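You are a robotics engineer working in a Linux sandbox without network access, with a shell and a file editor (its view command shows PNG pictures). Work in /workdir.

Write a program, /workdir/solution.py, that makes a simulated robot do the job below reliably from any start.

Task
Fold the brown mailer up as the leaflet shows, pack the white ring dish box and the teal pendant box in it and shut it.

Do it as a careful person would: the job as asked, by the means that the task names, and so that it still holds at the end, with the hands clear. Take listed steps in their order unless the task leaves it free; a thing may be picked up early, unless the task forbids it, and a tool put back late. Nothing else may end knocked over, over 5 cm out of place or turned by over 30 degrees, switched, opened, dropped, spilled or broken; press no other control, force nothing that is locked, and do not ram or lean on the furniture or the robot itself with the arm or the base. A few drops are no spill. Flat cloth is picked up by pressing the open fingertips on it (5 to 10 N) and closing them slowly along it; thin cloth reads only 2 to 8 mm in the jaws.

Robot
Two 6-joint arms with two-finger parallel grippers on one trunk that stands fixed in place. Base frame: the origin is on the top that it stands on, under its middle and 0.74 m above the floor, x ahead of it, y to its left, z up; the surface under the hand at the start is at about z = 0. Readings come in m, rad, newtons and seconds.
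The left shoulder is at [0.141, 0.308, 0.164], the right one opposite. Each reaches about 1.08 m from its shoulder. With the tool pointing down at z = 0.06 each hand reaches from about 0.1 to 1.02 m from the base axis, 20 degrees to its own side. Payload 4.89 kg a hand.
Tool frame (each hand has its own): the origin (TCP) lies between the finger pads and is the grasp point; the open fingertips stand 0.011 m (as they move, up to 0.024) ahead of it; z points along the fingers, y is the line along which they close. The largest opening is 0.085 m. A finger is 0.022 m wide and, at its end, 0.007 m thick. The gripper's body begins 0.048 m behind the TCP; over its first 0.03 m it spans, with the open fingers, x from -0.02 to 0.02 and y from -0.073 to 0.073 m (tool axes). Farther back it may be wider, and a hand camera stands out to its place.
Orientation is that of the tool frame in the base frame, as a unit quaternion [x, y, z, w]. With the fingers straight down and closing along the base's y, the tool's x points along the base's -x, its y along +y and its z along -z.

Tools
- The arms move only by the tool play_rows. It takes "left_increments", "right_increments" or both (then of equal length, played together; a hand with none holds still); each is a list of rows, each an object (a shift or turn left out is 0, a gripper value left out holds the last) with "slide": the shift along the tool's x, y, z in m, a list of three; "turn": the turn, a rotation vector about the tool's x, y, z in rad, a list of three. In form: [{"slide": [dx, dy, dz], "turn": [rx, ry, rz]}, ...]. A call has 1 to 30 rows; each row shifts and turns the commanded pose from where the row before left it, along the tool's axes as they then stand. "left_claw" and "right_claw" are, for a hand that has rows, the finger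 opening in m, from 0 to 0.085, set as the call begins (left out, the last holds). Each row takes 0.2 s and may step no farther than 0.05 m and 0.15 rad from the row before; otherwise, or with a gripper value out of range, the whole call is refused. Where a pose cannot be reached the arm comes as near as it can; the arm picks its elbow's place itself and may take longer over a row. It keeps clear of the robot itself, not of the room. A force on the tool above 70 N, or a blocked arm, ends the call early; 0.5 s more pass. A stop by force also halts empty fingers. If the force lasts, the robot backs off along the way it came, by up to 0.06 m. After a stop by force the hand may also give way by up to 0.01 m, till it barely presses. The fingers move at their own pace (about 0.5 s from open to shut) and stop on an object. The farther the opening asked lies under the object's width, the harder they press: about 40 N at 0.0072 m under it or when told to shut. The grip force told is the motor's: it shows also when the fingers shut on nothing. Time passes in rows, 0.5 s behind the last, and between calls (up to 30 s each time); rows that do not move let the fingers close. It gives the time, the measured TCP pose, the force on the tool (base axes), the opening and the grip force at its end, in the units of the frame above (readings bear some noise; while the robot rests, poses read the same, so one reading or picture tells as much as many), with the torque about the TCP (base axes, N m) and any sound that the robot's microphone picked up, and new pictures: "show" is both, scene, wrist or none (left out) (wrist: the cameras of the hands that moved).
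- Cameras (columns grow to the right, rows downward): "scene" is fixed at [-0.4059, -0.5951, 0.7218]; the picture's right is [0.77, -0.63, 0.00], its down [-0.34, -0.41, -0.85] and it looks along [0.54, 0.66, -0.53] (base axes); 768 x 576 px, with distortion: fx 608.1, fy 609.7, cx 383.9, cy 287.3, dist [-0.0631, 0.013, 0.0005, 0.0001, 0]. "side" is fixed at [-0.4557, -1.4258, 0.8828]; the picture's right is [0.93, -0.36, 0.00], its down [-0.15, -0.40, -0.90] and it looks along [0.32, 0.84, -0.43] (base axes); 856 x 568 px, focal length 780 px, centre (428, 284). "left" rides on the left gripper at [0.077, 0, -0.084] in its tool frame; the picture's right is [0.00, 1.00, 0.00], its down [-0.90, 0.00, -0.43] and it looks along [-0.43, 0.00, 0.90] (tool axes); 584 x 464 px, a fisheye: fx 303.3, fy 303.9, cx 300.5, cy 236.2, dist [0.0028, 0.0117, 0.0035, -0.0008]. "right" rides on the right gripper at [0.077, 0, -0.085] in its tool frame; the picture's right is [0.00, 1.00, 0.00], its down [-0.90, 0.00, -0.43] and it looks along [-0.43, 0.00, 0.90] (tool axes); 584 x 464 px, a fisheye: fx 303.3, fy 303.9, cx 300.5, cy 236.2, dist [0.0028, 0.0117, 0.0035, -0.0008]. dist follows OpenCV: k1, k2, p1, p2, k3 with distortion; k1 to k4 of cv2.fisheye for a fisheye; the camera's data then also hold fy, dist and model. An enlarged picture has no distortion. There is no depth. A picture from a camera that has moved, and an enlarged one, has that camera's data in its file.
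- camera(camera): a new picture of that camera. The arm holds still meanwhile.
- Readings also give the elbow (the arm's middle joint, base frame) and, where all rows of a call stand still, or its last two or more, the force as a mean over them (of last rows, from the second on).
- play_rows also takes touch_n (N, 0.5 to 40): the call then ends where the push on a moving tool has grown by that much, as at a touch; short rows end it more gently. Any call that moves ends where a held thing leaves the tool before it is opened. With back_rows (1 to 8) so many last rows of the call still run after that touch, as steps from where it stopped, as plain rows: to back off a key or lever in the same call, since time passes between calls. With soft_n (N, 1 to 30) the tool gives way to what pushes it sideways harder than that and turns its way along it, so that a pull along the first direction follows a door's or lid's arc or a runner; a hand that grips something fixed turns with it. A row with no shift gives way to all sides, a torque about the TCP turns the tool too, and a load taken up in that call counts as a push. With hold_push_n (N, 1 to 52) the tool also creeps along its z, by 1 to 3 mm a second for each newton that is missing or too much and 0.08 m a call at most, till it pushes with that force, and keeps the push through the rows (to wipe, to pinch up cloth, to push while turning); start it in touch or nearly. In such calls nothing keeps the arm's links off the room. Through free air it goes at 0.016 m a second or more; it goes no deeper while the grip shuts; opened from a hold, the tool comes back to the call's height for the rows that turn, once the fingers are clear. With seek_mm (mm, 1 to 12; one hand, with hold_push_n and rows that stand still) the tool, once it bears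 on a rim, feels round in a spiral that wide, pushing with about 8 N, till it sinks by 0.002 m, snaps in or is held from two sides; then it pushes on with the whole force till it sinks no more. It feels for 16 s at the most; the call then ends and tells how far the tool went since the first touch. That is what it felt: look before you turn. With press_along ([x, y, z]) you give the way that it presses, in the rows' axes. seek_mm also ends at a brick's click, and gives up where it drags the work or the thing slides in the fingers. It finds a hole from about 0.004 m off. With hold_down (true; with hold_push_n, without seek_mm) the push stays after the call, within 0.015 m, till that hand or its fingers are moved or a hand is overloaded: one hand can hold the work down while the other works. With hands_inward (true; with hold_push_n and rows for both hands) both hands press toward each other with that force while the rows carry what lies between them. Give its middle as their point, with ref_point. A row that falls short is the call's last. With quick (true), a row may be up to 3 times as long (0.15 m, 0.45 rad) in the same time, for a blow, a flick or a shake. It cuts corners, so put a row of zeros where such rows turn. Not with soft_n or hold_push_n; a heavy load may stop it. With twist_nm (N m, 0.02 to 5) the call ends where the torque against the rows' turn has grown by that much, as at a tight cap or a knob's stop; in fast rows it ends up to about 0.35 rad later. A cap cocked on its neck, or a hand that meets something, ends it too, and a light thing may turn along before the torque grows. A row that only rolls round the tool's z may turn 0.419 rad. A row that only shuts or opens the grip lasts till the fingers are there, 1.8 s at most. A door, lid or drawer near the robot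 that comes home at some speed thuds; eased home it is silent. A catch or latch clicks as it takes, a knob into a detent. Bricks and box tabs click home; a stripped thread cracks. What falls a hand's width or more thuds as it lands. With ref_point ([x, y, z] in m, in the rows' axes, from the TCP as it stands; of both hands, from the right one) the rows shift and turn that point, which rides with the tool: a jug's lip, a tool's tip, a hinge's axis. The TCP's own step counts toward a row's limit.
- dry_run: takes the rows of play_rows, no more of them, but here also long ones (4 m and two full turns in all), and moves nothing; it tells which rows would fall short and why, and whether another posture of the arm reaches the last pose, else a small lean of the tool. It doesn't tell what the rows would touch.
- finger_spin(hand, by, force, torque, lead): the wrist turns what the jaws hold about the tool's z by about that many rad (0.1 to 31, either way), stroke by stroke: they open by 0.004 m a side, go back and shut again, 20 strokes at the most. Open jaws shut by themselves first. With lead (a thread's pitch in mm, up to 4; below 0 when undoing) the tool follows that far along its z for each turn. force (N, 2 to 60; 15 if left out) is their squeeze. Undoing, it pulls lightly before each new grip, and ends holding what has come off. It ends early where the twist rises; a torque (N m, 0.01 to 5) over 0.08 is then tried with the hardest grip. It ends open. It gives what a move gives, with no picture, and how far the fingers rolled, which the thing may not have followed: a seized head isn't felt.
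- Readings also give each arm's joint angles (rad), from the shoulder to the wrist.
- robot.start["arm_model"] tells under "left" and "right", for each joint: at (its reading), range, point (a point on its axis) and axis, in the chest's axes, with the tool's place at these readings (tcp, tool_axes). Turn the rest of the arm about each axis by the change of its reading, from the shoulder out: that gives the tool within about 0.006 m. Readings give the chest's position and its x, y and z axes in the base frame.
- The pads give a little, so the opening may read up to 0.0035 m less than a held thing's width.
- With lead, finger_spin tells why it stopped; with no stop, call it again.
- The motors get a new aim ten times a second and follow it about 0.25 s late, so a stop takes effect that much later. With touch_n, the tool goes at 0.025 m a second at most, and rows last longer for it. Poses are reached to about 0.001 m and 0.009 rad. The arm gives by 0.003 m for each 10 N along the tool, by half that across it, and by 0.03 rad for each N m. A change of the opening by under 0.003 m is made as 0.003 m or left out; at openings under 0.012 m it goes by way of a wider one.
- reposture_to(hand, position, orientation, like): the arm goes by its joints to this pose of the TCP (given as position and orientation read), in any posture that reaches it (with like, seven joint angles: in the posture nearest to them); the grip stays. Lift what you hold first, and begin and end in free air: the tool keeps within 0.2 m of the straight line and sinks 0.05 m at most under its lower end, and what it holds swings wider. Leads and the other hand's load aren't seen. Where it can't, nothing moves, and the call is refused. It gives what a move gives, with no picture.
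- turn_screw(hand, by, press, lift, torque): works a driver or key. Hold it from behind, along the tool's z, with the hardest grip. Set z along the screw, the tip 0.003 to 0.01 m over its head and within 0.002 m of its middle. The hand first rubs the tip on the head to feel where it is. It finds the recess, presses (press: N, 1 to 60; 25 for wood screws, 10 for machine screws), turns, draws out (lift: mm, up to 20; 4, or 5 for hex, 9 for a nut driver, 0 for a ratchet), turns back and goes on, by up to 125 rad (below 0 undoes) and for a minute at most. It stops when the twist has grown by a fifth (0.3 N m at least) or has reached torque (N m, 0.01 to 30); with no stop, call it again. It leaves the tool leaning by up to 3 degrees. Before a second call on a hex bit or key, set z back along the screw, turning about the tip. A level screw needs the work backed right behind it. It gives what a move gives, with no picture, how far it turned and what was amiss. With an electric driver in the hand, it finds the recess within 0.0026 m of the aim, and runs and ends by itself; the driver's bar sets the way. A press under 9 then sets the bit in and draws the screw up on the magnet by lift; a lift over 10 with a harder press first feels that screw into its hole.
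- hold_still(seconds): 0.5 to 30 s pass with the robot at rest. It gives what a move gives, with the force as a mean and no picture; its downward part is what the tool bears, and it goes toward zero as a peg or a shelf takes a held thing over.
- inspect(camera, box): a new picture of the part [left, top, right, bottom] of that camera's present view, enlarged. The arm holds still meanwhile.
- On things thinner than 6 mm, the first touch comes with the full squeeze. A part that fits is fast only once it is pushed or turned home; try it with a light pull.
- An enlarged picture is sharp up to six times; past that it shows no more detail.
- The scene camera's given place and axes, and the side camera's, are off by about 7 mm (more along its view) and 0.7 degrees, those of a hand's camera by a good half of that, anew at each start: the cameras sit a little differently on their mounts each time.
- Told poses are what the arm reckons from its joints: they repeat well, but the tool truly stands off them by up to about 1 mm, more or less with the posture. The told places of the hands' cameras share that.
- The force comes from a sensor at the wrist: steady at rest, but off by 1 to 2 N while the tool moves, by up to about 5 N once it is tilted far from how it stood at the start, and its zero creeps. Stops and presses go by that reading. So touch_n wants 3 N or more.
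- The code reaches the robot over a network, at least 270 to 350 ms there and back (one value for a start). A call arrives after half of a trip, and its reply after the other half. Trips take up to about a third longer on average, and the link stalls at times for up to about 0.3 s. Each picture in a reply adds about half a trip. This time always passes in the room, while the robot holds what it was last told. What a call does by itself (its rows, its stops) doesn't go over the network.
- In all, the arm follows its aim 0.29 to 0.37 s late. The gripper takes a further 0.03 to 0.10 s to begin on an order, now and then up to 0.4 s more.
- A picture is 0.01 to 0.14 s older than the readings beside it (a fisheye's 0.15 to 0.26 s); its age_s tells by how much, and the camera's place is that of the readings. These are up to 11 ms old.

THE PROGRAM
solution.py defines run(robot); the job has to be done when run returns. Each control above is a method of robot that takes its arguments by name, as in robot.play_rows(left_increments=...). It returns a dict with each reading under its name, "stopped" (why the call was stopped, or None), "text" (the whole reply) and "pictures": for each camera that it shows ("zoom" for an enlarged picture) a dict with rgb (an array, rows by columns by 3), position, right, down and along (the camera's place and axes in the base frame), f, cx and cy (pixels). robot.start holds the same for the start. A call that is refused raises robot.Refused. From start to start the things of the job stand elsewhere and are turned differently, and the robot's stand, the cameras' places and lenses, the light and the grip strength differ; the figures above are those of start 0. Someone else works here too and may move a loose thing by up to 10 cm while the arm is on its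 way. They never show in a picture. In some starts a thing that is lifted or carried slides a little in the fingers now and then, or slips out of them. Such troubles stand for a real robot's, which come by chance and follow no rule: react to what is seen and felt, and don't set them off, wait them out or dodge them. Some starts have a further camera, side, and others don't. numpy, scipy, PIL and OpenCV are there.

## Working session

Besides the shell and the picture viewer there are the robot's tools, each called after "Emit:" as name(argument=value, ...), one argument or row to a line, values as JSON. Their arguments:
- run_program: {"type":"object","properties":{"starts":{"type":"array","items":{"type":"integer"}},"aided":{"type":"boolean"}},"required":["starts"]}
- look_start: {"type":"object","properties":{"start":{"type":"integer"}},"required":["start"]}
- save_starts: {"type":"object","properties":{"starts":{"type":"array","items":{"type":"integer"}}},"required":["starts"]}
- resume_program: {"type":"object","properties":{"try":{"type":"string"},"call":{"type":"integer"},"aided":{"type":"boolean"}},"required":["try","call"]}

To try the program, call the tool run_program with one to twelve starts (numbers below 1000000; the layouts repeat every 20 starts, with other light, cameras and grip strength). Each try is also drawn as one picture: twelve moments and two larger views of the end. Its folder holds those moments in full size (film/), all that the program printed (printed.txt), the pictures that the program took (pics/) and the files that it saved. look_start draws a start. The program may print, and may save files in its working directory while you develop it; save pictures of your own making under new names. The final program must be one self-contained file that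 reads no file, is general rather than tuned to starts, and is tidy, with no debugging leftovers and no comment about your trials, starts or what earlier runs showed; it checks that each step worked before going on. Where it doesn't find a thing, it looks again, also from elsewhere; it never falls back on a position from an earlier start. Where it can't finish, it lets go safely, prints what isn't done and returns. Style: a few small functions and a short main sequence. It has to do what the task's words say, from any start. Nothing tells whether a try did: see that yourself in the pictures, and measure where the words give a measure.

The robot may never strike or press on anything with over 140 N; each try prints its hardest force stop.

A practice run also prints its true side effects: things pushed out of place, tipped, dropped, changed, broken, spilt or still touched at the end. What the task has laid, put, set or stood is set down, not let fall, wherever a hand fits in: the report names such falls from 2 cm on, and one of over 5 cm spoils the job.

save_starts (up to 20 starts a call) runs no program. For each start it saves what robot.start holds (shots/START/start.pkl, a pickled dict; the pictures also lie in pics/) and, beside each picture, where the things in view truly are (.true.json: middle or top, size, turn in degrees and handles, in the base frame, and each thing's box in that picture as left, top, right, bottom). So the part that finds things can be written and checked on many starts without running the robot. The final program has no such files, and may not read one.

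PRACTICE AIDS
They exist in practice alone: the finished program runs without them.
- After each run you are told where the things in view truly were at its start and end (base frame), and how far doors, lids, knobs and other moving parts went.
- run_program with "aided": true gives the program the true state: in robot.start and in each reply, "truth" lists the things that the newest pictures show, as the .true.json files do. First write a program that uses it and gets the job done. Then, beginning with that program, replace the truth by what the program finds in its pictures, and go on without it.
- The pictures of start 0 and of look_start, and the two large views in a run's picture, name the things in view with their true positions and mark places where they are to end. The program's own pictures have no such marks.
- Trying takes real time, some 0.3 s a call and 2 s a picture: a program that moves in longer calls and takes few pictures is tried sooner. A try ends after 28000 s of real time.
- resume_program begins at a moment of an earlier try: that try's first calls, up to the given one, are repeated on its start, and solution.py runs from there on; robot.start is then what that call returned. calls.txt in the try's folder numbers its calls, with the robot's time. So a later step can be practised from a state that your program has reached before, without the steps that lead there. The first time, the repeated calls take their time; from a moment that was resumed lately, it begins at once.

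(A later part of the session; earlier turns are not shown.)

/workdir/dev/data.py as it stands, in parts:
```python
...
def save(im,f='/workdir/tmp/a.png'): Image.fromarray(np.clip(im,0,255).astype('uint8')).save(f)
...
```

View /workdir/tmp/chk236.png

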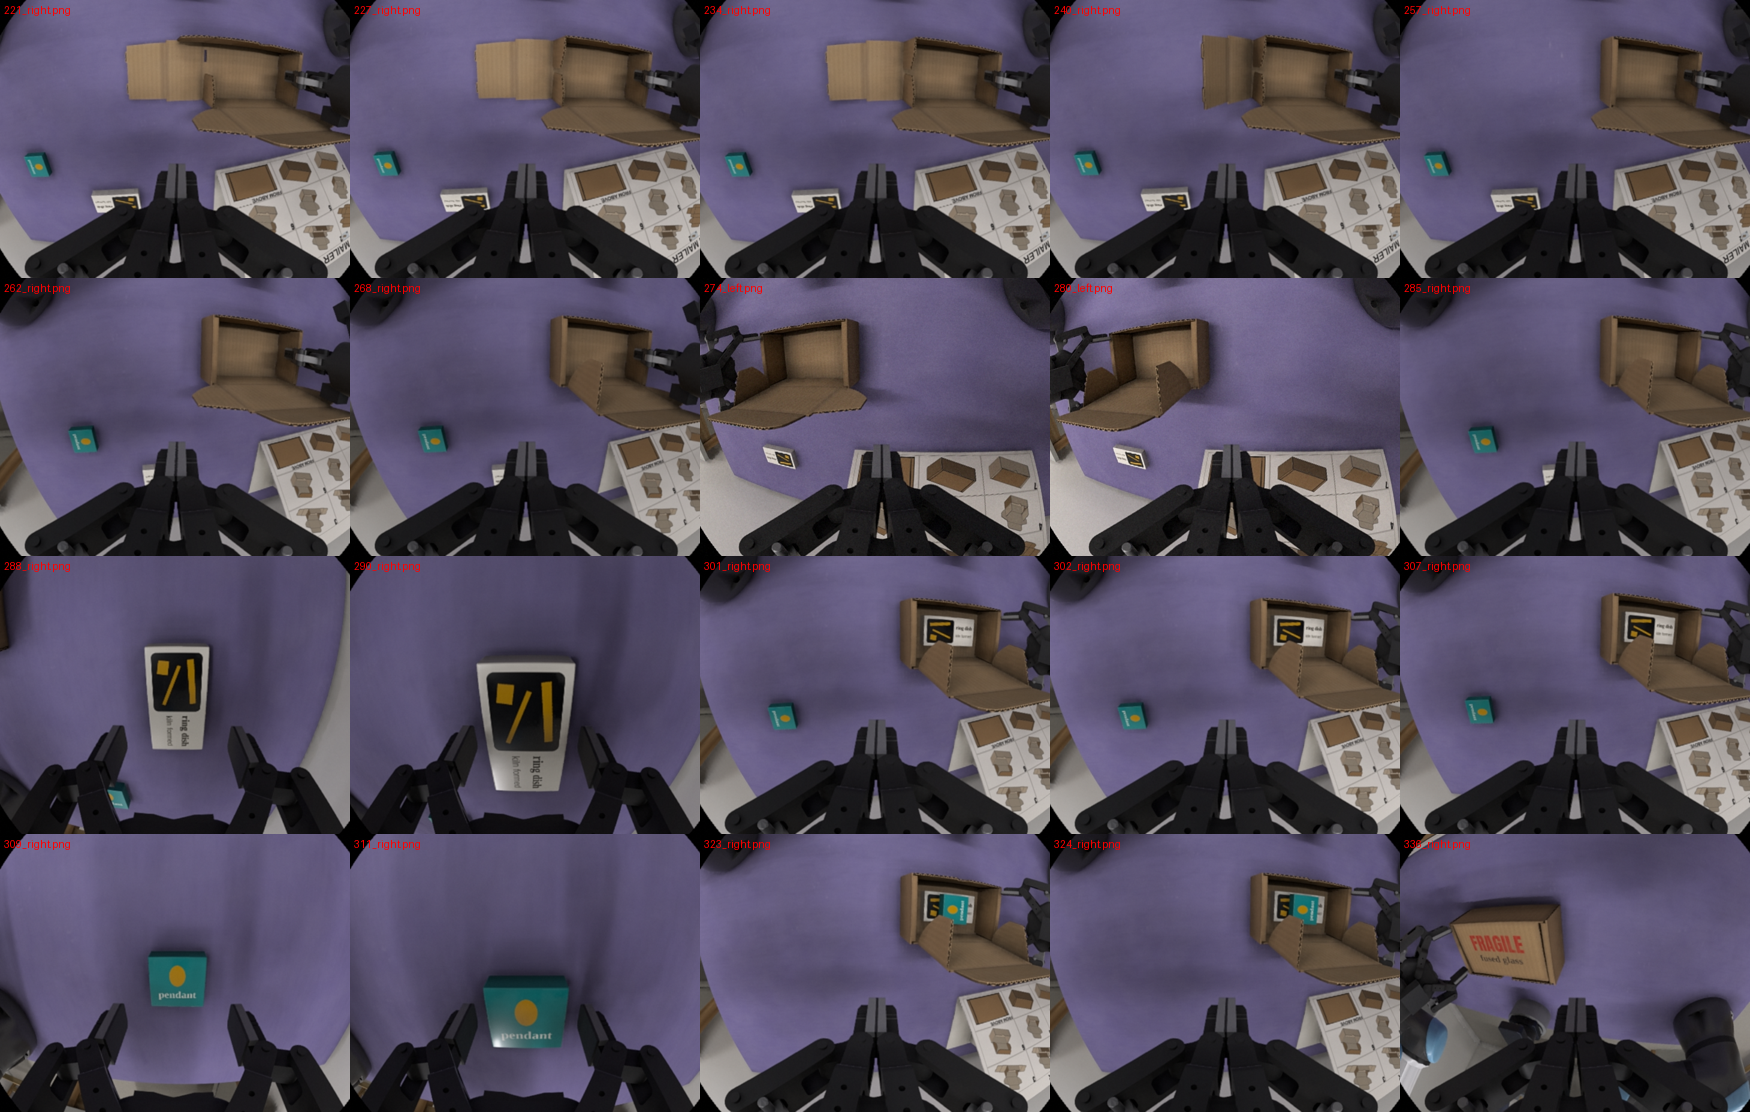

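View /workdir/runs/061_start236/film.png

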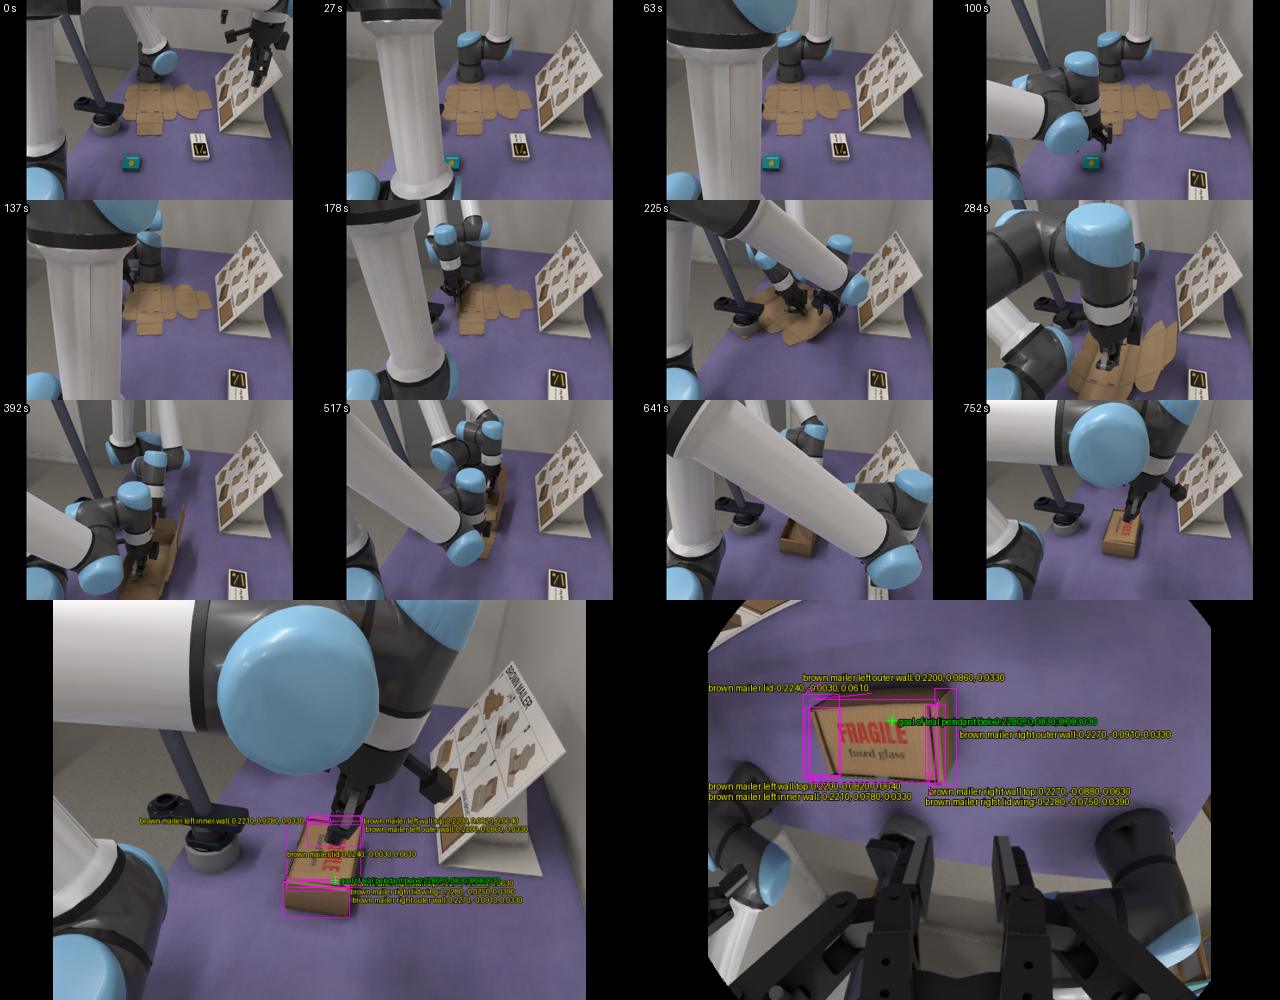

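Emit:
run_program(
  starts=[240,241,242,243,244,245,246,247,248,249],
)

```text
start 240: the program ran to its end; ended at 731 s after 289 calls; force stops 0; side effects: none; picture: runs/062_start240/film.png
truly, at the start (base frame, m): brown mailer middle [0.001, 0.211, 0.002], turned -82.0 degrees; white ring dish box middle [0.228, -0.122, 0.01], turned 6.0 degrees; brown mailer inside top [0.005, 0.211, 0.003], turned -82.0 degrees; teal pendant box middle [0.301, -0.309, 0.009], turned -127.0 degrees; mailer leaflet middle [0.381, 0.18, 0.133], turned -90.0 degrees; brown mailer right lid wing middle [0.179, 0.135, 0.002], turned to 0.0 degrees (shut 90.0, open 0.0); brown mailer tuck flap middle [0.242, 0.245, 0.002], turned to -0.0 degrees (shut 90.0, open 0.0)
truly, at the end (base frame, m): brown mailer middle [0.219, -0.004, 0.002], turned -88.0 degrees; white ring dish box middle [0.216, -0.005, 0.013], turned -88.0 degrees; brown mailer inside top [0.223, -0.003, 0.003], turned -88.0 degrees; teal pendant box middle [0.219, -0.004, 0.032], turned 92.0 degrees; brown mailer left wall top middle [0.215, 0.081, 0.064], turned to 90.6 degrees (shut 90.0, open 0.0); brown mailer right wall top middle [0.222, -0.089, 0.063], turned to 91.2 degrees (shut 90.0, open 0.0); brown mailer lid middle [0.219, -0.004, 0.061], turned to 91.5 degrees (shut 90.0, open 0.0); brown mailer left lid wing middle [0.217, 0.069, 0.039], turned to 101.1 degrees (shut 90.0, open 0.0); brown mailer left outer wall middle [0.215, 0.085, 0.033], turned to 89.6 degrees (shut 90.0, open 0.0); brown mailer left inner wall middle [0.215, 0.078, 0.033], turned to 88.7 degrees (shut 90.0, open 0.0); brown mailer left front ear middle [0.185, 0.08, 0.031], turned to 89.5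 degrees (shut 90.0, open 0.0); brown mailer left back ear middle [0.244, 0.083, 0.031], turned to 89.5 degrees (shut 90.0, open 0.0); brown mailer right lid wing middle [0.223, -0.076, 0.039], turned to 101.0 degrees (shut 90.0, open 0.0); brown mailer right back ear middle [0.251, -0.087, 0.031], turned to 89.5 degrees (shut 90.0, open 0.0); brown mailer right outer wall middle [0.223, -0.092, 0.033], turned to 89.6 degrees (shut 90.0, open 0.0); brown mailer right inner wall middle [0.222, -0.085, 0.033], turned to 88.1 degrees (shut 90.0, open 0.0)
truly, parts that move: brown mailer right lid wing turns from 90 (shut) to 0 (open) degrees: 0 at the start, 0 to 172 on the way, 101 at the end; brown mailer tuck flap turns from 90 (shut) to 0 (open) degrees: -0 at the start, -10.6 to 107 on the way, 88.1 at the end; brown mailer lid turns from 90 (shut) to 0 (open) degrees: -0 at the start, -8.8 to 91.5 on the way, 91.5 at the end; brown mailer right back ear turns from 90 (shut) to 0 (open) degrees: 0 at the start, -17.2 to 159.4 on the way, 89.5 at the end; brown mailer back wall turns from 90 (shut) to 0 (open) degrees: -0 at the start, -0 to 143.8 on the way, 91 at the end; brown mailer left lid wing turns from 90 (shut) to 0 (open) degrees: 0 at the start, 0 to 172 on the way, 101.1 at the end; brown mailer right outer wall turns from 90 (shut) to 0 (open) degrees: -0 at the start, -0.1 to 90.4 on the way, 89.6 at the end; brown mailer right wall top turns from 90 (shut) to 0 (open) degrees: 0 at the start, 0 to 99.2 on the way, 91.2 at the end

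start 241: the program ran to its end; ended at 782 s after 305 calls; force stops 0; side effects: none; picture: runs/062_start241/film.png
truly, at the start (base frame, m): brown mailer middle [0.107, 0.17, 0.002], turned -126.0 degrees; white ring dish box middle [0.221, -0.137, 0.01], turned -73.0 degrees; brown mailer inside top [0.111, 0.168, 0.003], turned -126.0 degrees; teal pendant box middle [0.042, -0.185, 0.009], turned 106.0 degrees; mailer leaflet middle [0.462, 0.022, 0.133], turned -95.0 degrees; brown mailer tuck flap middle [0.304, 0.027, 0.002], turned to -0.0 degrees (shut 90.0, open 0.0); brown mailer left lid wing middle [0.3, 0.153, 0.002], turned to 0.0 degrees (shut 90.0, open 0.0); brown mailer lid middle [0.241, 0.073, 0.002], turned to -0.0 degrees (shut 90.0, open 0.0); brown mailer right lid wing middle [0.182, -0.008, 0.002], turned to 0.0 degrees (shut 90.0, open 0.0)
truly, at the end (base frame, m): brown mailer middle [0.224, -0.004, 0.002], turned -87.0 degrees; white ring dish box middle [0.221, -0.003, 0.013], turned 92.0 degrees; brown mailer inside top [0.228, -0.004, 0.003], turned -87.0 degrees; teal pendant box middle [0.223, -0.004, 0.032], turned 3.0 degrees; brown mailer left wall top middle [0.22, 0.081, 0.064], turned to 86.6 degrees (shut 90.0, open 0.0); brown mailer right wall top middle [0.228, -0.09, 0.063], turned to 92.4 degrees (shut 90.0, open 0.0); brown mailer lid middle [0.225, -0.004, 0.061], turned to 91.5 degrees (shut 90.0, open 0.0); brown mailer left lid wing middle [0.222, 0.068, 0.039], turned to 101.0 degrees (shut 90.0, open 0.0); brown mailer left inner wall middle [0.22, 0.077, 0.033], turned to 92.7 degrees (shut 90.0, open 0.0); brown mailer left outer wall middle [0.22, 0.084, 0.033], turned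 to 89.6 degrees (shut 90.0, open 0.0); brown mailer left front ear middle [0.19, 0.079, 0.031], turned to 89.5 degrees (shut 90.0, open 0.0); brown mailer left back ear middle [0.249, 0.082, 0.031], turned to 89.5 degrees (shut 90.0, open 0.0); brown mailer right lid wing middle [0.229, -0.077, 0.039], turned to 100.8 degrees (shut 90.0, open 0.0); brown mailer right back ear middle [0.257, -0.088, 0.031], turned to 89.5 degrees (shut 90.0, open 0.0); brown mailer right outer wall middle [0.229, -0.093, 0.033], turned to 89.6 degrees (shut 90.0, open 0.0); brown mailer right inner wall middle [0.228, -0.086, 0.033], turned to 86.9 degrees (shut 90.0, open 0.0)
truly, parts that move: brown mailer tuck flap turns from 90 (shut) to 0 (open) degrees: -0 at the start, -10.6 to 107.3 on the way, 88.1 at the end; brown mailer left lid wing turns from 90 (shut) to 0 (open) degrees: 0 at the start, 0 to 172 on the way, 101 at the end; brown mailer lid turns from 90 (shut) to 0 (open) degrees: -0 at the start, -9 to 91.5 on the way, 91.5 at the end; brown mailer right lid wing turns from 90 (shut) to 0 (open) degrees: 0 at the start, 0 to 172 on the way, 100.8 at the end; brown mailer left back ear turns from 90 (shut) to 0 (open) degrees: 0 at the start, -14.5 to 151.6 on the way, 89.5 at the end; brown mailer back wall turns from 90 (shut) to 0 (open) degrees: -0 at the start, -0.1 to 143.1 on the way, 91 at the end; brown mailer left outer wall turns from 90 (shut) to 0 (open) degrees: -0 at the start, -15.9 to 90.4 on the way, 89.6 at the end; brown mailer left wall top turns from 90 (shut) to 0 (open) degrees: 0 at the start, 0 to 94 on the way, 86.6 at the end

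start 242: the program ran to its end; ended at 711 s after 280 calls; force stops 0; side effects: none; picture: runs/062_start242/film.png
truly, at the start (base frame, m): brown mailer middle [0.085, 0.219, 0.002], turned -72.0 degrees; white ring dish box middle [0.385, -0.321, 0.01], turned 115.0 degrees; brown mailer inside top [0.089, 0.22, 0.003], turned -72.0 degrees; teal pendant box middle [0.137, -0.196, 0.009], turned 88.0 degrees; mailer leaflet middle [0.499, 0.065, 0.133], turned -82.0 degrees; brown mailer tuck flap middle [0.317, 0.293, 0.002], turned to -0.0 degrees (shut 90.0, open 0.0)
truly, at the end (base frame, m): brown mailer middle [0.223, -0.003, 0.002], turned -89.0 degrees; white ring dish box middle [0.22, 0.001, 0.013], turned -89.0 degrees; brown mailer inside top [0.227, -0.003, 0.003], turned -89.0 degrees; teal pendant box middle [0.222, -0.002, 0.032], turned 90.0 degrees; brown mailer left wall top middle [0.22, 0.082, 0.064], turned to 90.0 degrees (shut 90.0, open 0.0); brown mailer right wall top middle [0.225, -0.088, 0.063], turned to 92.5 degrees (shut 90.0, open 0.0); brown mailer lid middle [0.223, -0.003, 0.061], turned to 91.5 degrees (shut 90.0, open 0.0); brown mailer left lid wing middle [0.222, 0.07, 0.039], turned to 101.0 degrees (shut 90.0, open 0.0); brown mailer left outer wall middle [0.22, 0.085, 0.033], turned to 89.6 degrees (shut 90.0, open 0.0); brown mailer left inner wall middle [0.221, 0.078, 0.033], turned to 89.4 degrees (shut 90.0, open 0.0); brown mailer left front ear middle [0.191, 0.081, 0.031], turned to 89.5 degrees (shut 90.0, open 0.0); brown mailer left back ear middle [0.249, 0.083, 0.031], turned to 89.5 degrees (shut 90.0, open 0.0); brown mailer right lid wing middle [0.226, -0.076, 0.039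], turned to 101.0 degrees (shut 90.0, open 0.0); brown mailer right back ear middle [0.254, -0.087, 0.031], turned to 89.5 degrees (shut 90.0, open 0.0); brown mailer right outer wall middle [0.225, -0.092, 0.033], turned to 89.6 degrees (shut 90.0, open 0.0); brown mailer right inner wall middle [0.225, -0.084, 0.033], turned to 86.8 degrees (shut 90.0, open 0.0)
truly, parts that move: brown mailer tuck flap turns from 90 (shut) to 0 (open) degrees: -0 at the start, -10.7 to 107 on the way, 88.1 at the end; brown mailer right lid wing turns from 90 (shut) to 0 (open) degrees: 0 at the start, 0 to 172 on the way, 101 at the end; brown mailer right back ear turns from 90 (shut) to 0 (open) degrees: 0 at the start, -16.9 to 161.1 on the way, 89.5 at the end; brown mailer lid turns from 90 (shut) to 0 (open) degrees: -0 at the start, -8.5 to 91.5 on the way, 91.5 at the end; brown mailer back wall turns from 90 (shut) to 0 (open) degrees: -0 at the start, -0 to 143.7 on the way, 91.1 at the end; brown mailer right outer wall turns from 90 (shut) to 0 (open) degrees: -0 at the start, -0 to 90.4 on the way, 89.6 at the end; brown mailer right wall top turns from 90 (shut) to 0 (open) degrees: 0 at the start, 0 to 99.2 on the way, 92.5 at the end; brown mailer right inner wall turns from 90 (shut) to 0 (open) degrees: 0 at the start, -0.1 to 109 on the way, 86.8 at the end

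start 243: the program ran to its end; ended at 709 s after 283 calls; force stops 0; side effects: none; picture: runs/062_start243/film.png
truly, at the start (base frame, m): brown mailer middle [0.115, 0.229, 0.002], turned -62.0 degrees; white ring dish box middle [0.032, -0.194, 0.01], turned 59.0 degrees; brown mailer inside top [0.119, 0.23, 0.003], turned -62.0 degrees; teal pendant box middle [0.358, -0.012, 0.009], turned -120.0 degrees; mailer leaflet middle [0.495, 0.316, 0.133], turned -93.0 degrees; brown mailer right lid wing middle [0.308, 0.219, 0.002], turned to 0.0 degrees (shut 90.0, open 0.0); brown mailer right inner wall middle [0.204, 0.063, 0.002], turned to 0.0 degrees (shut 90.0, open 0.0); brown mailer right back ear middle [0.239, 0.172, 0.002], turned to 0.0 degrees (shut 90.0, open 0.0); brown mailer tuck flap middle [0.33, 0.344, 0.002], turned to -0.0 degrees (shut 90.0, open 0.0); brown mailer right wall top middle [0.188, 0.093, 0.002], turned to 0.0 degrees (shut 90.0, open 0.0); brown mailer right outer wall middle [0.172, 0.123, 0.002], turned to -0.0 degrees (shut 90.0, open 0.0); brown mailer left lid wing middle [0.214, 0.395, 0.002], turned to 0.0 degrees (shut 90.0, open 0.0); brown mailer lid middle [0.261, 0.307, 0.002], turned to -0.0 degrees (shut 90.0, open 0.0)
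truly, at the end (base frame, m): brown mailer middle [0.222, -0.003, 0.002], turned -88.0 degrees; white ring dish box middle [0.218, -0.001, 0.013], turned -89.0 degrees; brown mailer inside top [0.226, -0.003, 0.003], turned -88.0 degrees; teal pendant box middle [0.222, -0.002, 0.032], turned 2.0 degrees; brown mailer left wall top middle [0.219, 0.082, 0.064], turned to 90.2 degrees (shut 90.0, open 0.0); brown mailer right wall top middle [0.225, -0.088, 0.063], turned to 92.3 degrees (shut 90.0, open 0.0); brown mailer lid middle [0.222, -0.003, 0.061], turned to 91.5 degrees (shut 90.0, open 0.0); brown mailer left lid wing middle [0.22, 0.07, 0.039], turned to 100.5 degrees (shut 90.0, open 0.0); brown mailer left outer wall middle [0.218, 0.085, 0.033], turned to 89.6 degrees (shut 90.0, open 0.0); brown mailer left inner wall middle [0.219, 0.078, 0.033], turned to 89.1 degrees (shut 90.0, open 0.0); brown mailer left front ear middle [0.189, 0.081, 0.031], turned to 89.5 degrees (shut 90.0, open 0.0); brown mailer right lid wing middle [0.226, -0.076, 0.039], turned to 100.5 degrees (shut 90.0, open 0.0); brown mailer right back ear middle [0.254, -0.087, 0.031], turned to 89.5 degrees (shut 90.0, open 0.0); brown mailer right outer wall middle [0.225, -0.092, 0.033], turned to 89.6 degrees (shut 90.0, open 0.0); brown mailer right inner wall middle [0.225, -0.084, 0.033], turned to 87.0 degrees (shut 90.0, open 0.0); brown mailer right front ear middle [0.195, -0.089, 0.031], turned to 89.5 degrees (shut 90.0, open 0.0)
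truly, parts that move: brown mailer right lid wing turns from 90 (shut) to 0 (open) degrees: 0 at the start, 0 to 172 on the way, 100.5 at the end; brown mailer right inner wall turns from 90 (shut) to 0 (open) degrees: 0 at the start, 0 to 109 on the way, 87 at the end; brown mailer right back ear turns from 90 (shut) to 0 (open) degrees: 0 at the start, -18.6 to 158.5 on the way, 89.5 at the end; brown mailer tuck flap turns from 90 (shut) to 0 (open) degrees: -0 at the start, -9.3 to 104.6 on the way, 88.1 at the end; brown mailer right wall top turns from 90 (shut) to 0 (open) degrees: 0 at the start, 0 to 99.3 on the way, 92.3 at the end; brown mailer right outer wall turns from 90 (shut) to 0 (open) degrees: -0 at the start, -0 to 90.4 on the way, 89.6 at the end; brown mailer left lid wing turns from 90 (shut) to 0 (open) degrees: 0 at the start, 0 to 172 on the way, 100.5 at the end; brown mailer lid turns from 90 (shut) to 0 (open) degrees: -0 at the start, -8.7 to 91.5 on the way, 91.5 at the end

start 244: the program ran to its end; ended at 804 s after 312 calls; force stops 0; side effects: none; picture: runs/062_start244/film.png
truly, at the start (base frame, m): brown mailer middle [0.044, 0.194, 0.002], turned -98.0 degrees; white ring dish box middle [0.184, -0.086, 0.01], turned -138.0 degrees; brown mailer inside top [0.048, 0.194, 0.003], turned -98.0 degrees; teal pendant box middle [0.152, -0.259, 0.009], turned 124.0 degrees; mailer leaflet middle [0.467, 0.12, 0.133], turned -79.0 degrees; brown mailer tuck flap middle [0.285, 0.161, 0.002], turned to -0.0 degrees (shut 90.0, open 0.0); brown mailer right lid wing middle [0.194, 0.073, 0.002], turned to 0.0 degrees (shut 90.0, open 0.0); brown mailer lid middle [0.208, 0.172, 0.002], turned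 to -0.0 degrees (shut 90.0, open 0.0); brown mailer left lid wing middle [0.221, 0.271, 0.002], turned to 0.0 degrees (shut 90.0, open 0.0)
truly, at the end (base frame, m): brown mailer middle [0.222, -0.003, 0.002], turned -88.0 degrees; white ring dish box middle [0.221, -0.003, 0.013], turned -89.0 degrees; brown mailer inside top [0.226, -0.003, 0.003], turned -88.0 degrees; brown mailer left wall top middle [0.22, 0.083, 0.064], turned to 89.8 degrees (shut 90.0, open 0.0); brown mailer right wall top middle [0.224, -0.088, 0.063], turned to 91.6 degrees (shut 90.0, open 0.0); brown mailer lid middle [0.222, -0.003, 0.061], turned to 91.5 degrees (shut 90.0, open 0.0); brown mailer left lid wing middle [0.221, 0.07, 0.039], turned to 100.9 degrees (shut 90.0, open 0.0); brown mailer left inner wall middle [0.22, 0.079, 0.033], turned to 89.6 degrees (shut 90.0, open 0.0); brown mailer left outer wall middle [0.219, 0.086, 0.033], turned to 89.6 degrees (shut 90.0, open 0.0); brown mailer left front ear middle [0.19, 0.082, 0.031], turned to 89.5 degrees (shut 90.0, open 0.0); brown mailer left back ear middle [0.248, 0.083, 0.031], turned to 89.5 degrees (shut 90.0, open 0.0); brown mailer right lid wing middle [0.225, -0.075, 0.039], turned to 101.1 degrees (shut 90.0, open 0.0); brown mailer right back ear middle [0.253, -0.087, 0.031], turned to 89.5 degrees (shut 90.0, open 0.0); brown mailer right outer wall middle [0.224, -0.091, 0.033], turned to 89.6 degrees (shut 90.0, open 0.0); brown mailer right inner wall middle [0.224, -0.084, 0.033], turned to 87.8 degrees (shut 90.0, open 0.0); brown mailer right front ear middle [0.194, -0.089, 0.031], turned to 89.5 degrees (shut 90.0, open 0.0)
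truly, parts that move: brown mailer tuck flap turns from 90 (shut) to 0 (open) degrees: -0 at the start, -10.1 to 106.5 on the way, 88.1 at the end; brown mailer right lid wing turns from 90 (shut) to 0 (open) degrees: 0 at the start, 0 to 172 on the way, 101.1 at the end; brown mailer lid turns from 90 (shut) to 0 (open) degrees: -0 at the start, -8.8 to 91.5 on the way, 91.5 at the end; brown mailer left lid wing turns from 90 (shut) to 0 (open) degrees: 0 at the start, -0.2 to 172 on the way, 100.9 at the end; brown mailer back wall turns from 90 (shut) to 0 (open) degrees: -0 at the start, -0.1 to 143.7 on the way, 91 at the end; brown mailer right back ear turns from 90 (shut) to 0 (open) degrees: 0 at the start, -16.9 to 162.4 on the way, 89.5 at the end; brown mailer left back ear turns from 90 (shut) to 0 (open) degrees: 0 at the start, -16.9 to 153.9 on the way, 89.5 at the end; brown mailer right outer wall turns from 90 (shut) to 0 (open) degrees: -0 at the start, -0 to 90.4 on the way, 89.6 at the end

start 245: the program ran to its end; ended at 785 s after 302 calls; force stops 0; side effects: none; picture: runs/062_start245/film.png
truly, at the start (base frame, m): brown mailer middle [0.113, 0.191, 0.002], turned -111.0 degrees; white ring dish box middle [0.218, -0.168, 0.01], turned -153.0 degrees; brown mailer inside top [0.117, 0.19, 0.003], turned -111.0 degrees; teal pendant box middle [0.179, -0.281, 0.009], turned -60.0 degrees; mailer leaflet middle [0.508, 0.22, 0.133], turned -99.0 degrees
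truly, at the end (base frame, m): brown mailer middle [0.222, -0.003, 0.002], turned -89.0 degrees; white ring dish box middle [0.219, -0.002, 0.013], turned 91.0 degrees; brown mailer inside top [0.226, -0.003, 0.003], turned -89.0 degrees; teal pendant box middle [0.219, 0.001, 0.032], turned 91.0 degrees; brown mailer left wall top middle [0.221, 0.083, 0.064], turned to 89.0 degrees (shut 90.0, open 0.0); brown mailer right wall top middle [0.222, -0.088, 0.064], turned to 89.2 degrees (shut 90.0, open 0.0); brown mailer lid middle [0.222, -0.003, 0.061], turned to 91.5 degrees (shut 90.0, open 0.0); brown mailer left lid wing middle [0.222, 0.07, 0.039], turned to 100.9 degrees (shut 90.0, open 0.0); brown mailer left inner wall middle [0.221, 0.079, 0.033], turned to 90.3 degrees (shut 90.0, open 0.0); brown mailer left outer wall middle [0.221, 0.086, 0.033], turned to 89.6 degrees (shut 90.0, open 0.0); brown mailer left front ear middle [0.191, 0.082, 0.031], turned to 89.5 degrees (shut 90.0, open 0.0); brown mailer right lid wing middle [0.224, -0.075, 0.039], turned to 100.9 degrees (shut 90.0, open 0.0); brown mailer right back ear middle [0.251, -0.087, 0.031], turned to 89.5 degrees (shut 90.0, open 0.0); brown mailer right outer wall middle [0.223, -0.091, 0.033], turned to 89.6 degrees (shut 90.0, open 0.0); brown mailer right inner wall middle [0.222, -0.084, 0.033], turned to 90.1 degrees (shut 90.0, open 0.0); brown mailer right front ear middle [0.193, -0.088, 0.031], turned to 89.5 degrees (shut 90.0, open 0.0)
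truly, parts that move: brown mailer lid turns from 90 (shut) to 0 (open) degrees: -0 at the start, -7.7 to 91.5 on the way, 91.5 at the end; brown mailer tuck flap turns from 90 (shut) to 0 (open) degrees: -0 at the start, -10.7 to 107.2 on the way, 88.1 at the end; brown mailer left lid wing turns from 90 (shut) to 0 (open) degrees: 0 at the start, 0 to 172 on the way, 100.9 at the end; brown mailer back wall turns from 90 (shut) to 0 (open) degrees: -0 at the start, -0.1 to 144 on the way, 91 at the end; brown mailer right lid wing turns from 90 (shut) to 0 (open) degrees: 0 at the start, 0 to 172 on the way, 100.9 at the end; brown mailer left back ear turns from 90 (shut) to 0 (open) degrees: 0 at the start, -17.6 to 151.5 on the way, 89.5 at the end; brown mailer right back ear turns from 90 (shut) to 0 (open) degrees: 0 at the start, -17.6 to 155.5 on the way, 89.5 at the end; brown mailer left outer wall turns from 90 (shut) to 0 (open) degrees: -0 at the start, -17.1 to 90.4 on the way, 89.6 at the end

start 246: the program ran to its end; ended at 735 s after 293 calls; force stops 0; side effects: none; picture: runs/062_start246/film.png
truly, at the start (base frame, m): brown mailer middle [0.042, 0.173, 0.002], turned -101.0 degrees; white ring dish box middle [0.327, -0.124, 0.01], turned 128.0 degrees; brown mailer inside top [0.046, 0.173, 0.003], turned -101.0 degrees; teal pendant box middle [0.064, -0.136, 0.009], turned 58.0 degrees; mailer leaflet middle [0.484, 0.227, 0.133], turned -96.0 degrees; brown mailer tuck flap middle [0.281, 0.125, 0.002], turned to -0.0 degrees (shut 90.0, open 0.0); brown mailer right lid wing middle [0.185, 0.043, 0.002], turned to 0.0 degrees (shut 90.0, open 0.0); brown mailer lid middle [0.204, 0.141, 0.002], turned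 to -0.0 degrees (shut 90.0, open 0.0)
truly, at the end (base frame, m): brown mailer middle [0.221, -0.004, 0.002], turned -89.0 degrees; white ring dish box middle [0.219, -0.004, 0.013], turned 91.0 degrees; brown mailer inside top [0.225, -0.004, 0.003], turned -89.0 degrees; teal pendant box middle [0.22, -0.006, 0.032], turned -88.0 degrees; brown mailer left wall top middle [0.219, 0.081, 0.064], turned to 90.4 degrees (shut 90.0, open 0.0); brown mailer right wall top middle [0.223, -0.089, 0.064], turned to 89.4 degrees (shut 90.0, open 0.0); brown mailer lid middle [0.222, -0.004, 0.061], turned to 91.5 degrees (shut 90.0, open 0.0); brown mailer left lid wing middle [0.221, 0.069, 0.039], turned to 101.0 degrees (shut 90.0, open 0.0); brown mailer left outer wall middle [0.219, 0.085, 0.033], turned to 89.6 degrees (shut 90.0, open 0.0); brown mailer left inner wall middle [0.219, 0.077, 0.033], turned to 88.9 degrees (shut 90.0, open 0.0); brown mailer left front ear middle [0.19, 0.08, 0.031], turned to 89.5 degrees (shut 90.0, open 0.0); brown mailer left back ear middle [0.248, 0.082, 0.031], turned to 89.5 degrees (shut 90.0, open 0.0); brown mailer right lid wing middle [0.224, -0.077, 0.039], turned to 101.0 degrees (shut 90.0, open 0.0); brown mailer right back ear middle [0.252, -0.088, 0.031], turned to 89.5 degrees (shut 90.0, open 0.0); brown mailer right outer wall middle [0.223, -0.092, 0.033], turned to 89.6 degrees (shut 90.0, open 0.0); brown mailer right inner wall middle [0.223, -0.085, 0.033], turned to 89.9 degrees (shut 90.0, open 0.0)
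truly, parts that move: brown mailer tuck flap turns from 90 (shut) to 0 (open) degrees: -0 at the start, -11.2 to 105.6 on the way, 88.1 at the end; brown mailer right lid wing turns from 90 (shut) to 0 (open) degrees: 0 at the start, 0 to 172 on the way, 101 at the end; brown mailer lid turns from 90 (shut) to 0 (open) degrees: -0 at the start, -8.5 to 91.5 on the way, 91.5 at the end; brown mailer left lid wing turns from 90 (shut) to 0 (open) degrees: 0 at the start, 0 to 172 on the way, 101 at the end; brown mailer back wall turns from 90 (shut) to 0 (open) degrees: -0 at the start, -0 to 144.2 on the way, 91.1 at the end; brown mailer left back ear turns from 90 (shut) to 0 (open) degrees: 0 at the start, -18.3 to 152.8 on the way, 89.5 at the end; brown mailer right back ear turns from 90 (shut) to 0 (open) degrees: 0 at the start, -18.3 to 157.5 on the way, 89.5 at the end; brown mailer right outer wall turns from 90 (shut) to 0 (open) degrees: -0 at the start, -0.6 to 90.4 on the way, 89.6 at the end

start 247: the program ran to its end; ended at 743 s after 288 calls; force stops 0; side effects: none; picture: runs/062_start247/film.png
truly, at the start (base frame, m): brown mailer middle [0.147, -0.157, 0.002], turned 90.0 degrees; white ring dish box middle [0.065, 0.104, 0.012], turned -21.0 degrees; brown mailer inside top [0.143, -0.157, 0.003], turned 90.0 degrees; teal pendant box middle [0.217, 0.274, 0.009], turned 43.0 degrees; brown mailer right front ear middle [0.229, -0.049, 0.002], turned to -0.0 degrees (shut 90.0, open 0.0)
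truly, at the end (base frame, m): brown mailer middle [0.224, 0.003, 0.002], turned -93.0 degrees; white ring dish box middle [0.22, 0.005, 0.013], turned 89.0 degrees; brown mailer inside top [0.228, 0.002, 0.003], turned -93.0 degrees; teal pendant box middle [0.223, 0.005, 0.032], turned 87.0 degrees; brown mailer right wall top middle [0.22, -0.083, 0.064], turned to 89.1 degrees (shut 90.0, open 0.0); brown mailer left wall top middle [0.227, 0.088, 0.064], turned to 87.8 degrees (shut 90.0, open 0.0); brown mailer lid middle [0.224, 0.003, 0.061], turned to 91.5 degrees (shut 90.0, open 0.0); brown mailer right lid wing middle [0.222, -0.07, 0.039], turned to 101.0 degrees (shut 90.0, open 0.0); brown mailer right inner wall middle [0.22, -0.079, 0.033], turned to 90.2 degrees (shut 90.0, open 0.0); brown mailer right outer wall middle [0.22, -0.086, 0.033], turned to 89.6 degrees (shut 90.0, open 0.0); brown mailer right front ear middle [0.19, -0.081, 0.031], turned to 89.5 degrees (shut 90.0, open 0.0); brown mailer right back ear middle [0.249, -0.084, 0.031], turned to 89.5 degrees (shut 90.0, open 0.0); brown mailer left lid wing middle [0.228, 0.075, 0.039], turned to 101.1 degrees (shut 90.0, open 0.0); brown mailer left back ear middle [0.256, 0.086, 0.031], turned to 89.5 degrees (shut 90.0, open 0.0); brown mailer left outer wall middle [0.228, 0.091, 0.033], turned to 89.6 degrees (shut 90.0, open 0.0); brown mailer left inner wall middle [0.227, 0.084, 0.033], turned to 91.5 degrees (shut 90.0, open 0.0)
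truly, parts that move: brown mailer right front ear turns from 90 (shut) to 0 (open) degrees: -0 at the start, -9.3 to 154 on the way, 89.5 at the end; brown mailer right inner wall turns from 90 (shut) to 0 (open) degrees: 0 at the start, 0 to 110.9 on the way, 90.2 at the end; brown mailer right wall top turns from 90 (shut) to 0 (open) degrees: -0 at the start, -0 to 96 on the way, 89.1 at the end; brown mailer right outer wall turns from 90 (shut) to 0 (open) degrees: -0 at the start, -16.9 to 90.4 on the way, 89.6 at the end; brown mailer right back ear turns from 90 (shut) to 0 (open) degrees: 0 at the start, -18.5 to 153.7 on the way, 89.5 at the end; brown mailer right lid wing turns from 90 (shut) to 0 (open) degrees: 0 at the start, 0 to 172 on the way, 101 at the end; brown mailer front wall turns from 90 (shut) to 0 (open) degrees: -0 at the start, -0 to 140.9 on the way, 89.3 at the end; brown mailer left front ear turns from 90 (shut) to 0 (open) degrees: -0 at the start, -9.3 to 153.4 on the way, 89.5 at the end

start 248: the program ran to its end; ended at 719 s after 288 calls; force stops 0; side effects: none; picture: runs/062_start248/film.png
truly, at the start (base frame, m): brown mailer middle [0.242, -0.167, 0.002], turned 91.0 degrees; white ring dish box middle [0.1, 0.116, 0.01], turned 164.0 degrees; brown mailer inside top [0.238, -0.167, 0.003], turned 91.0 degrees; teal pendant box middle [0.237, 0.143, 0.009], turned -63.0 degrees; brown mailer left front ear middle [0.325, -0.274, 0.002], turned to -0.0 degrees (shut 90.0, open 0.0); brown mailer left inner wall middle [0.243, -0.355, 0.002], turned to 0.0 degrees (shut 90.0, open 0.0); brown mailer left wall top middle [0.243, -0.321, 0.002], turned to 0.0 degrees (shut 90.0, open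 0.0); brown mailer right front ear middle [0.323, -0.058, 0.002], turned to -0.0 degrees (shut 90.0, open 0.0); brown mailer front wall middle [0.325, -0.166, 0.002], turned to 0.0 degrees (shut 90.0, open 0.0); brown mailer left outer wall middle [0.243, -0.286, 0.002], turned to -0.0 degrees (shut 90.0, open 0.0)
truly, at the end (base frame, m): brown mailer middle [0.223, 0.004, 0.002], turned -92.0 degrees; white ring dish box middle [0.221, 0.005, 0.013], turned 89.0 degrees; brown mailer inside top [0.227, 0.004, 0.003], turned -92.0 degrees; teal pendant box middle [0.224, 0.003, 0.032], turned -92.0 degrees; brown mailer right wall top middle [0.22, -0.081, 0.064], turned to 89.8 degrees (shut 90.0, open 0.0); brown mailer left wall top middle [0.227, 0.089, 0.063], turned to 91.7 degrees (shut 90.0, open 0.0); brown mailer lid middle [0.224, 0.004, 0.061], turned to 91.5 degrees (shut 90.0, open 0.0); brown mailer right lid wing middle [0.221, -0.069, 0.039], turned to 100.4 degrees (shut 90.0, open 0.0); brown mailer right inner wall middle [0.22, -0.078, 0.033], turned to 89.6 degrees (shut 90.0, open 0.0); brown mailer right outer wall middle [0.219, -0.085, 0.033], turned to 89.6 degrees (shut 90.0, open 0.0); brown mailer right front ear middle [0.19, -0.08, 0.031], turned to 89.4 degrees (shut 90.0, open 0.0); brown mailer right back ear middle [0.248, -0.083, 0.031], turned to 89.5 degrees (shut 90.0, open 0.0); brown mailer left lid wing middle [0.228, 0.076, 0.039], turned to 101.0 degrees (shut 90.0, open 0.0); brown mailer left back ear middle [0.256, 0.088, 0.031], turned to 89.5 degrees (shut 90.0, open 0.0); brown mailer left outer wall middle [0.227, 0.092, 0.033], turned to 89.6 degrees (shut 90.0, open 0.0); brown mailer left inner wall middle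 [0.227, 0.085, 0.033], turned to 87.7 degrees (shut 90.0, open 0.0)
truly, parts that move: brown mailer left front ear turns from 90 (shut) to 0 (open) degrees: -0 at the start, -9.3 to 154.7 on the way, 89.5 at the end; brown mailer left inner wall turns from 90 (shut) to 0 (open) degrees: 0 at the start, -0.1 to 109.8 on the way, 87.7 at the end; brown mailer left wall top turns from 90 (shut) to 0 (open) degrees: 0 at the start, 0 to 99.4 on the way, 91.7 at the end; brown mailer right front ear turns from 90 (shut) to 0 (open) degrees: -0 at the start, -9.3 to 152.9 on the way, 89.4 at the end; brown mailer front wall turns from 90 (shut) to 0 (open) degrees: 0 at the start, 0 to 140.9 on the way, 89.3 at the end; brown mailer left outer wall turns from 90 (shut) to 0 (open) degrees: -0 at the start, -0.1 to 90.4 on the way, 89.6 at the end; brown mailer right inner wall turns from 90 (shut) to 0 (open) degrees: 0 at the start, 0 to 110 on the way, 89.6 at the end; brown mailer right wall top turns from 90 (shut) to 0 (open) degrees: 0 at the start, 0 to 94.1 on the way, 89.8 at the end

start 249: the program ran to its end; ended at 782 s after 312 calls; force stops 0; side effects: none; picture: runs/062_start249/film.png
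truly, at the start (base frame, m): brown mailer middle [0.072, 0.168, 0.002], turned -104.0 degrees; white ring dish box middle [0.44, -0.16, 0.01], turned 83.0 degrees; brown mailer inside top [0.076, 0.167, 0.003], turned -104.0 degrees; teal pendant box middle [0.201, -0.141, 0.009], turned -114.0 degrees; mailer leaflet middle [0.53, 0.244, 0.133], turned -82.0 degrees; brown mailer left lid wing middle [0.257, 0.224, 0.002], turned to 0.0 degrees (shut 90.0, open 0.0); brown mailer tuck flap middle [0.308, 0.108, 0.002], turned to -0.0 degrees (shut 90.0, open 0.0); brown mailer lid middle [0.232, 0.127, 0.002], turned to -0.0 degrees (shut 90.0, open 0.0); brown mailer left back ear middle [0.178, 0.252, 0.002], turned to 0.0 degrees (shut 90.0, open 0.0); brown mailer back wall middle [0.153, 0.147, 0.002], turned to -0.0 degrees (shut 90.0, open 0.0); brown mailer left inner wall middle [0.118, 0.35, 0.002], turned to 0.0 degrees (shut 90.0, open 0.0); brown mailer left wall top middle [0.11, 0.317, 0.002], turned to 0.0 degrees (shut 90.0, open 0.0)
truly, at the end (base frame, m): brown mailer middle [0.224, -0.005, 0.002], turned -88.0 degrees; white ring dish box middle [0.221, -0.005, 0.013], turned 91.0 degrees; brown mailer inside top [0.228, -0.005, 0.003], turned -88.0 degrees; teal pendant box middle [0.224, -0.004, 0.032], turned -178.0 degrees; brown mailer left wall top middle [0.221, 0.08, 0.064], turned to 89.2 degrees (shut 90.0, open 0.0); brown mailer right wall top middle [0.226, -0.09, 0.063], turned to 91.3 degrees (shut 90.0, open 0.0); brown mailer lid middle [0.224, -0.005, 0.061], turned to 91.5 degrees (shut 90.0, open 0.0); brown mailer left lid wing middle [0.223, 0.068, 0.039], turned to 100.6 degrees (shut 90.0, open 0.0); brown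 mailer left inner wall middle [0.221, 0.077, 0.033], turned to 90.2 degrees (shut 90.0, open 0.0); brown mailer left outer wall middle [0.221, 0.084, 0.033], turned to 89.6 degrees (shut 90.0, open 0.0); brown mailer left front ear middle [0.191, 0.079, 0.031], turned to 89.5 degrees (shut 90.0, open 0.0); brown mailer left back ear middle [0.25, 0.081, 0.031], turned to 89.5 degrees (shut 90.0, open 0.0); brown mailer right lid wing middle [0.227, -0.077, 0.039], turned to 100.9 degrees (shut 90.0, open 0.0); brown mailer right back ear middle [0.255, -0.089, 0.031], turned to 89.5 degrees (shut 90.0, open 0.0); brown mailer right outer wall middle [0.226, -0.093, 0.033], turned to 89.6 degrees (shut 90.0, open 0.0); brown mailer right inner wall middle [0.226, -0.086, 0.033], turned to 88.0 degrees (shut 90.0, open 0.0)
truly, parts that move: brown mailer left lid wing turns from 90 (shut) to 0 (open) degrees: 0 at the start, 0 to 172 on the way, 100.6 at the end; brown mailer tuck flap turns from 90 (shut) to 0 (open) degrees: -0 at the start, -10.1 to 107.1 on the way, 88.1 at the end; brown mailer lid turns from 90 (shut) to 0 (open) degrees: -0 at the start, -8.8 to 91.5 on the way, 91.5 at the end; brown mailer left back ear turns from 90 (shut) to 0 (open) degrees: 0 at the start, -16.5 to 152.5 on the way, 89.5 at the end; brown mailer back wall turns from 90 (shut) to 0 (open) degrees: -0 at the start, -0.1 to 143.5 on the way, 91 at the end; brown mailer left inner wall turns from 90 (shut) to 0 (open) degrees: 0 at the start, 0 to 109.2 on the way, 90.2 at the end; brown mailer left wall top turns from 90 (shut) to 0 (open) degrees: 0 at the start, 0 to 93.8 on the way, 89.2 at the end; brown mailer right lid wing turns from 90 (shut) to 0 (open) degrees: 0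 at the start, 0 to 172 on the way, 100.9 at the end
```

```bash
cd /workdir && md5sum solution.py runs/062_start249/solution.py && for d in runs/061_* runs/062_*; do echo "$d: $(cat $d/printed.txt | tr '\n' '|')"; done; head -5 runs/062_start244/calls.txt | cut -c1-300; grep -hiE "slip|left the|leaves|thud|fell|lost" runs/06[12]_*/calls.txt | cut -c1-200 | head -20
python -c "
from PIL import Image, ImageDraw
import glob
W,H=350,278
ds=sorted(glob.glob('runs/062_*'))
im=Image.new('RGB',(W*5,H*4))
for k,d in enumerate(ds):
    fs=sorted(glob.glob(d+'/pics/*.png'))[-2:]
    for j,f in enumerate(fs):
        p=Image.open(f).convert('RGB').resize((W,H)); ImageDraw.Draw(p).text((24,14),d[-3:]+' '+f.split('/')[-1],fill=(255,0,0)); im.paste(p,(k%5*W,(k//5*2+j)*H))
im.save('tmp/chk062.png')
"
```

```text
f5f0ddd6df66ea2fc454adbf91f603fe  solution.py
f5f0ddd6df66ea2fc454adbf91f603fe  runs/062_start249/solution.py
runs/061_start230: 
runs/061_start231: 
runs/061_start232: 
runs/061_start233: 
runs/061_start234: 
runs/061_start235: 
runs/061_start236: 
runs/061_start237: 
runs/061_start238: 
runs/061_start239: 
runs/062_start240: 
runs/062_start241: 
runs/062_start242: 
runs/062_start243: 
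runs/062_start244: 
runs/062_start245: 
runs/062_start246: 
runs/062_start247: 
runs/062_start248: 
runs/062_start249: 
1 1.6 s play_rows
2 6.2 s play_rows
3 7.5 s play_rows
4 7.8 s camera
5 10.9 s play_rows
```

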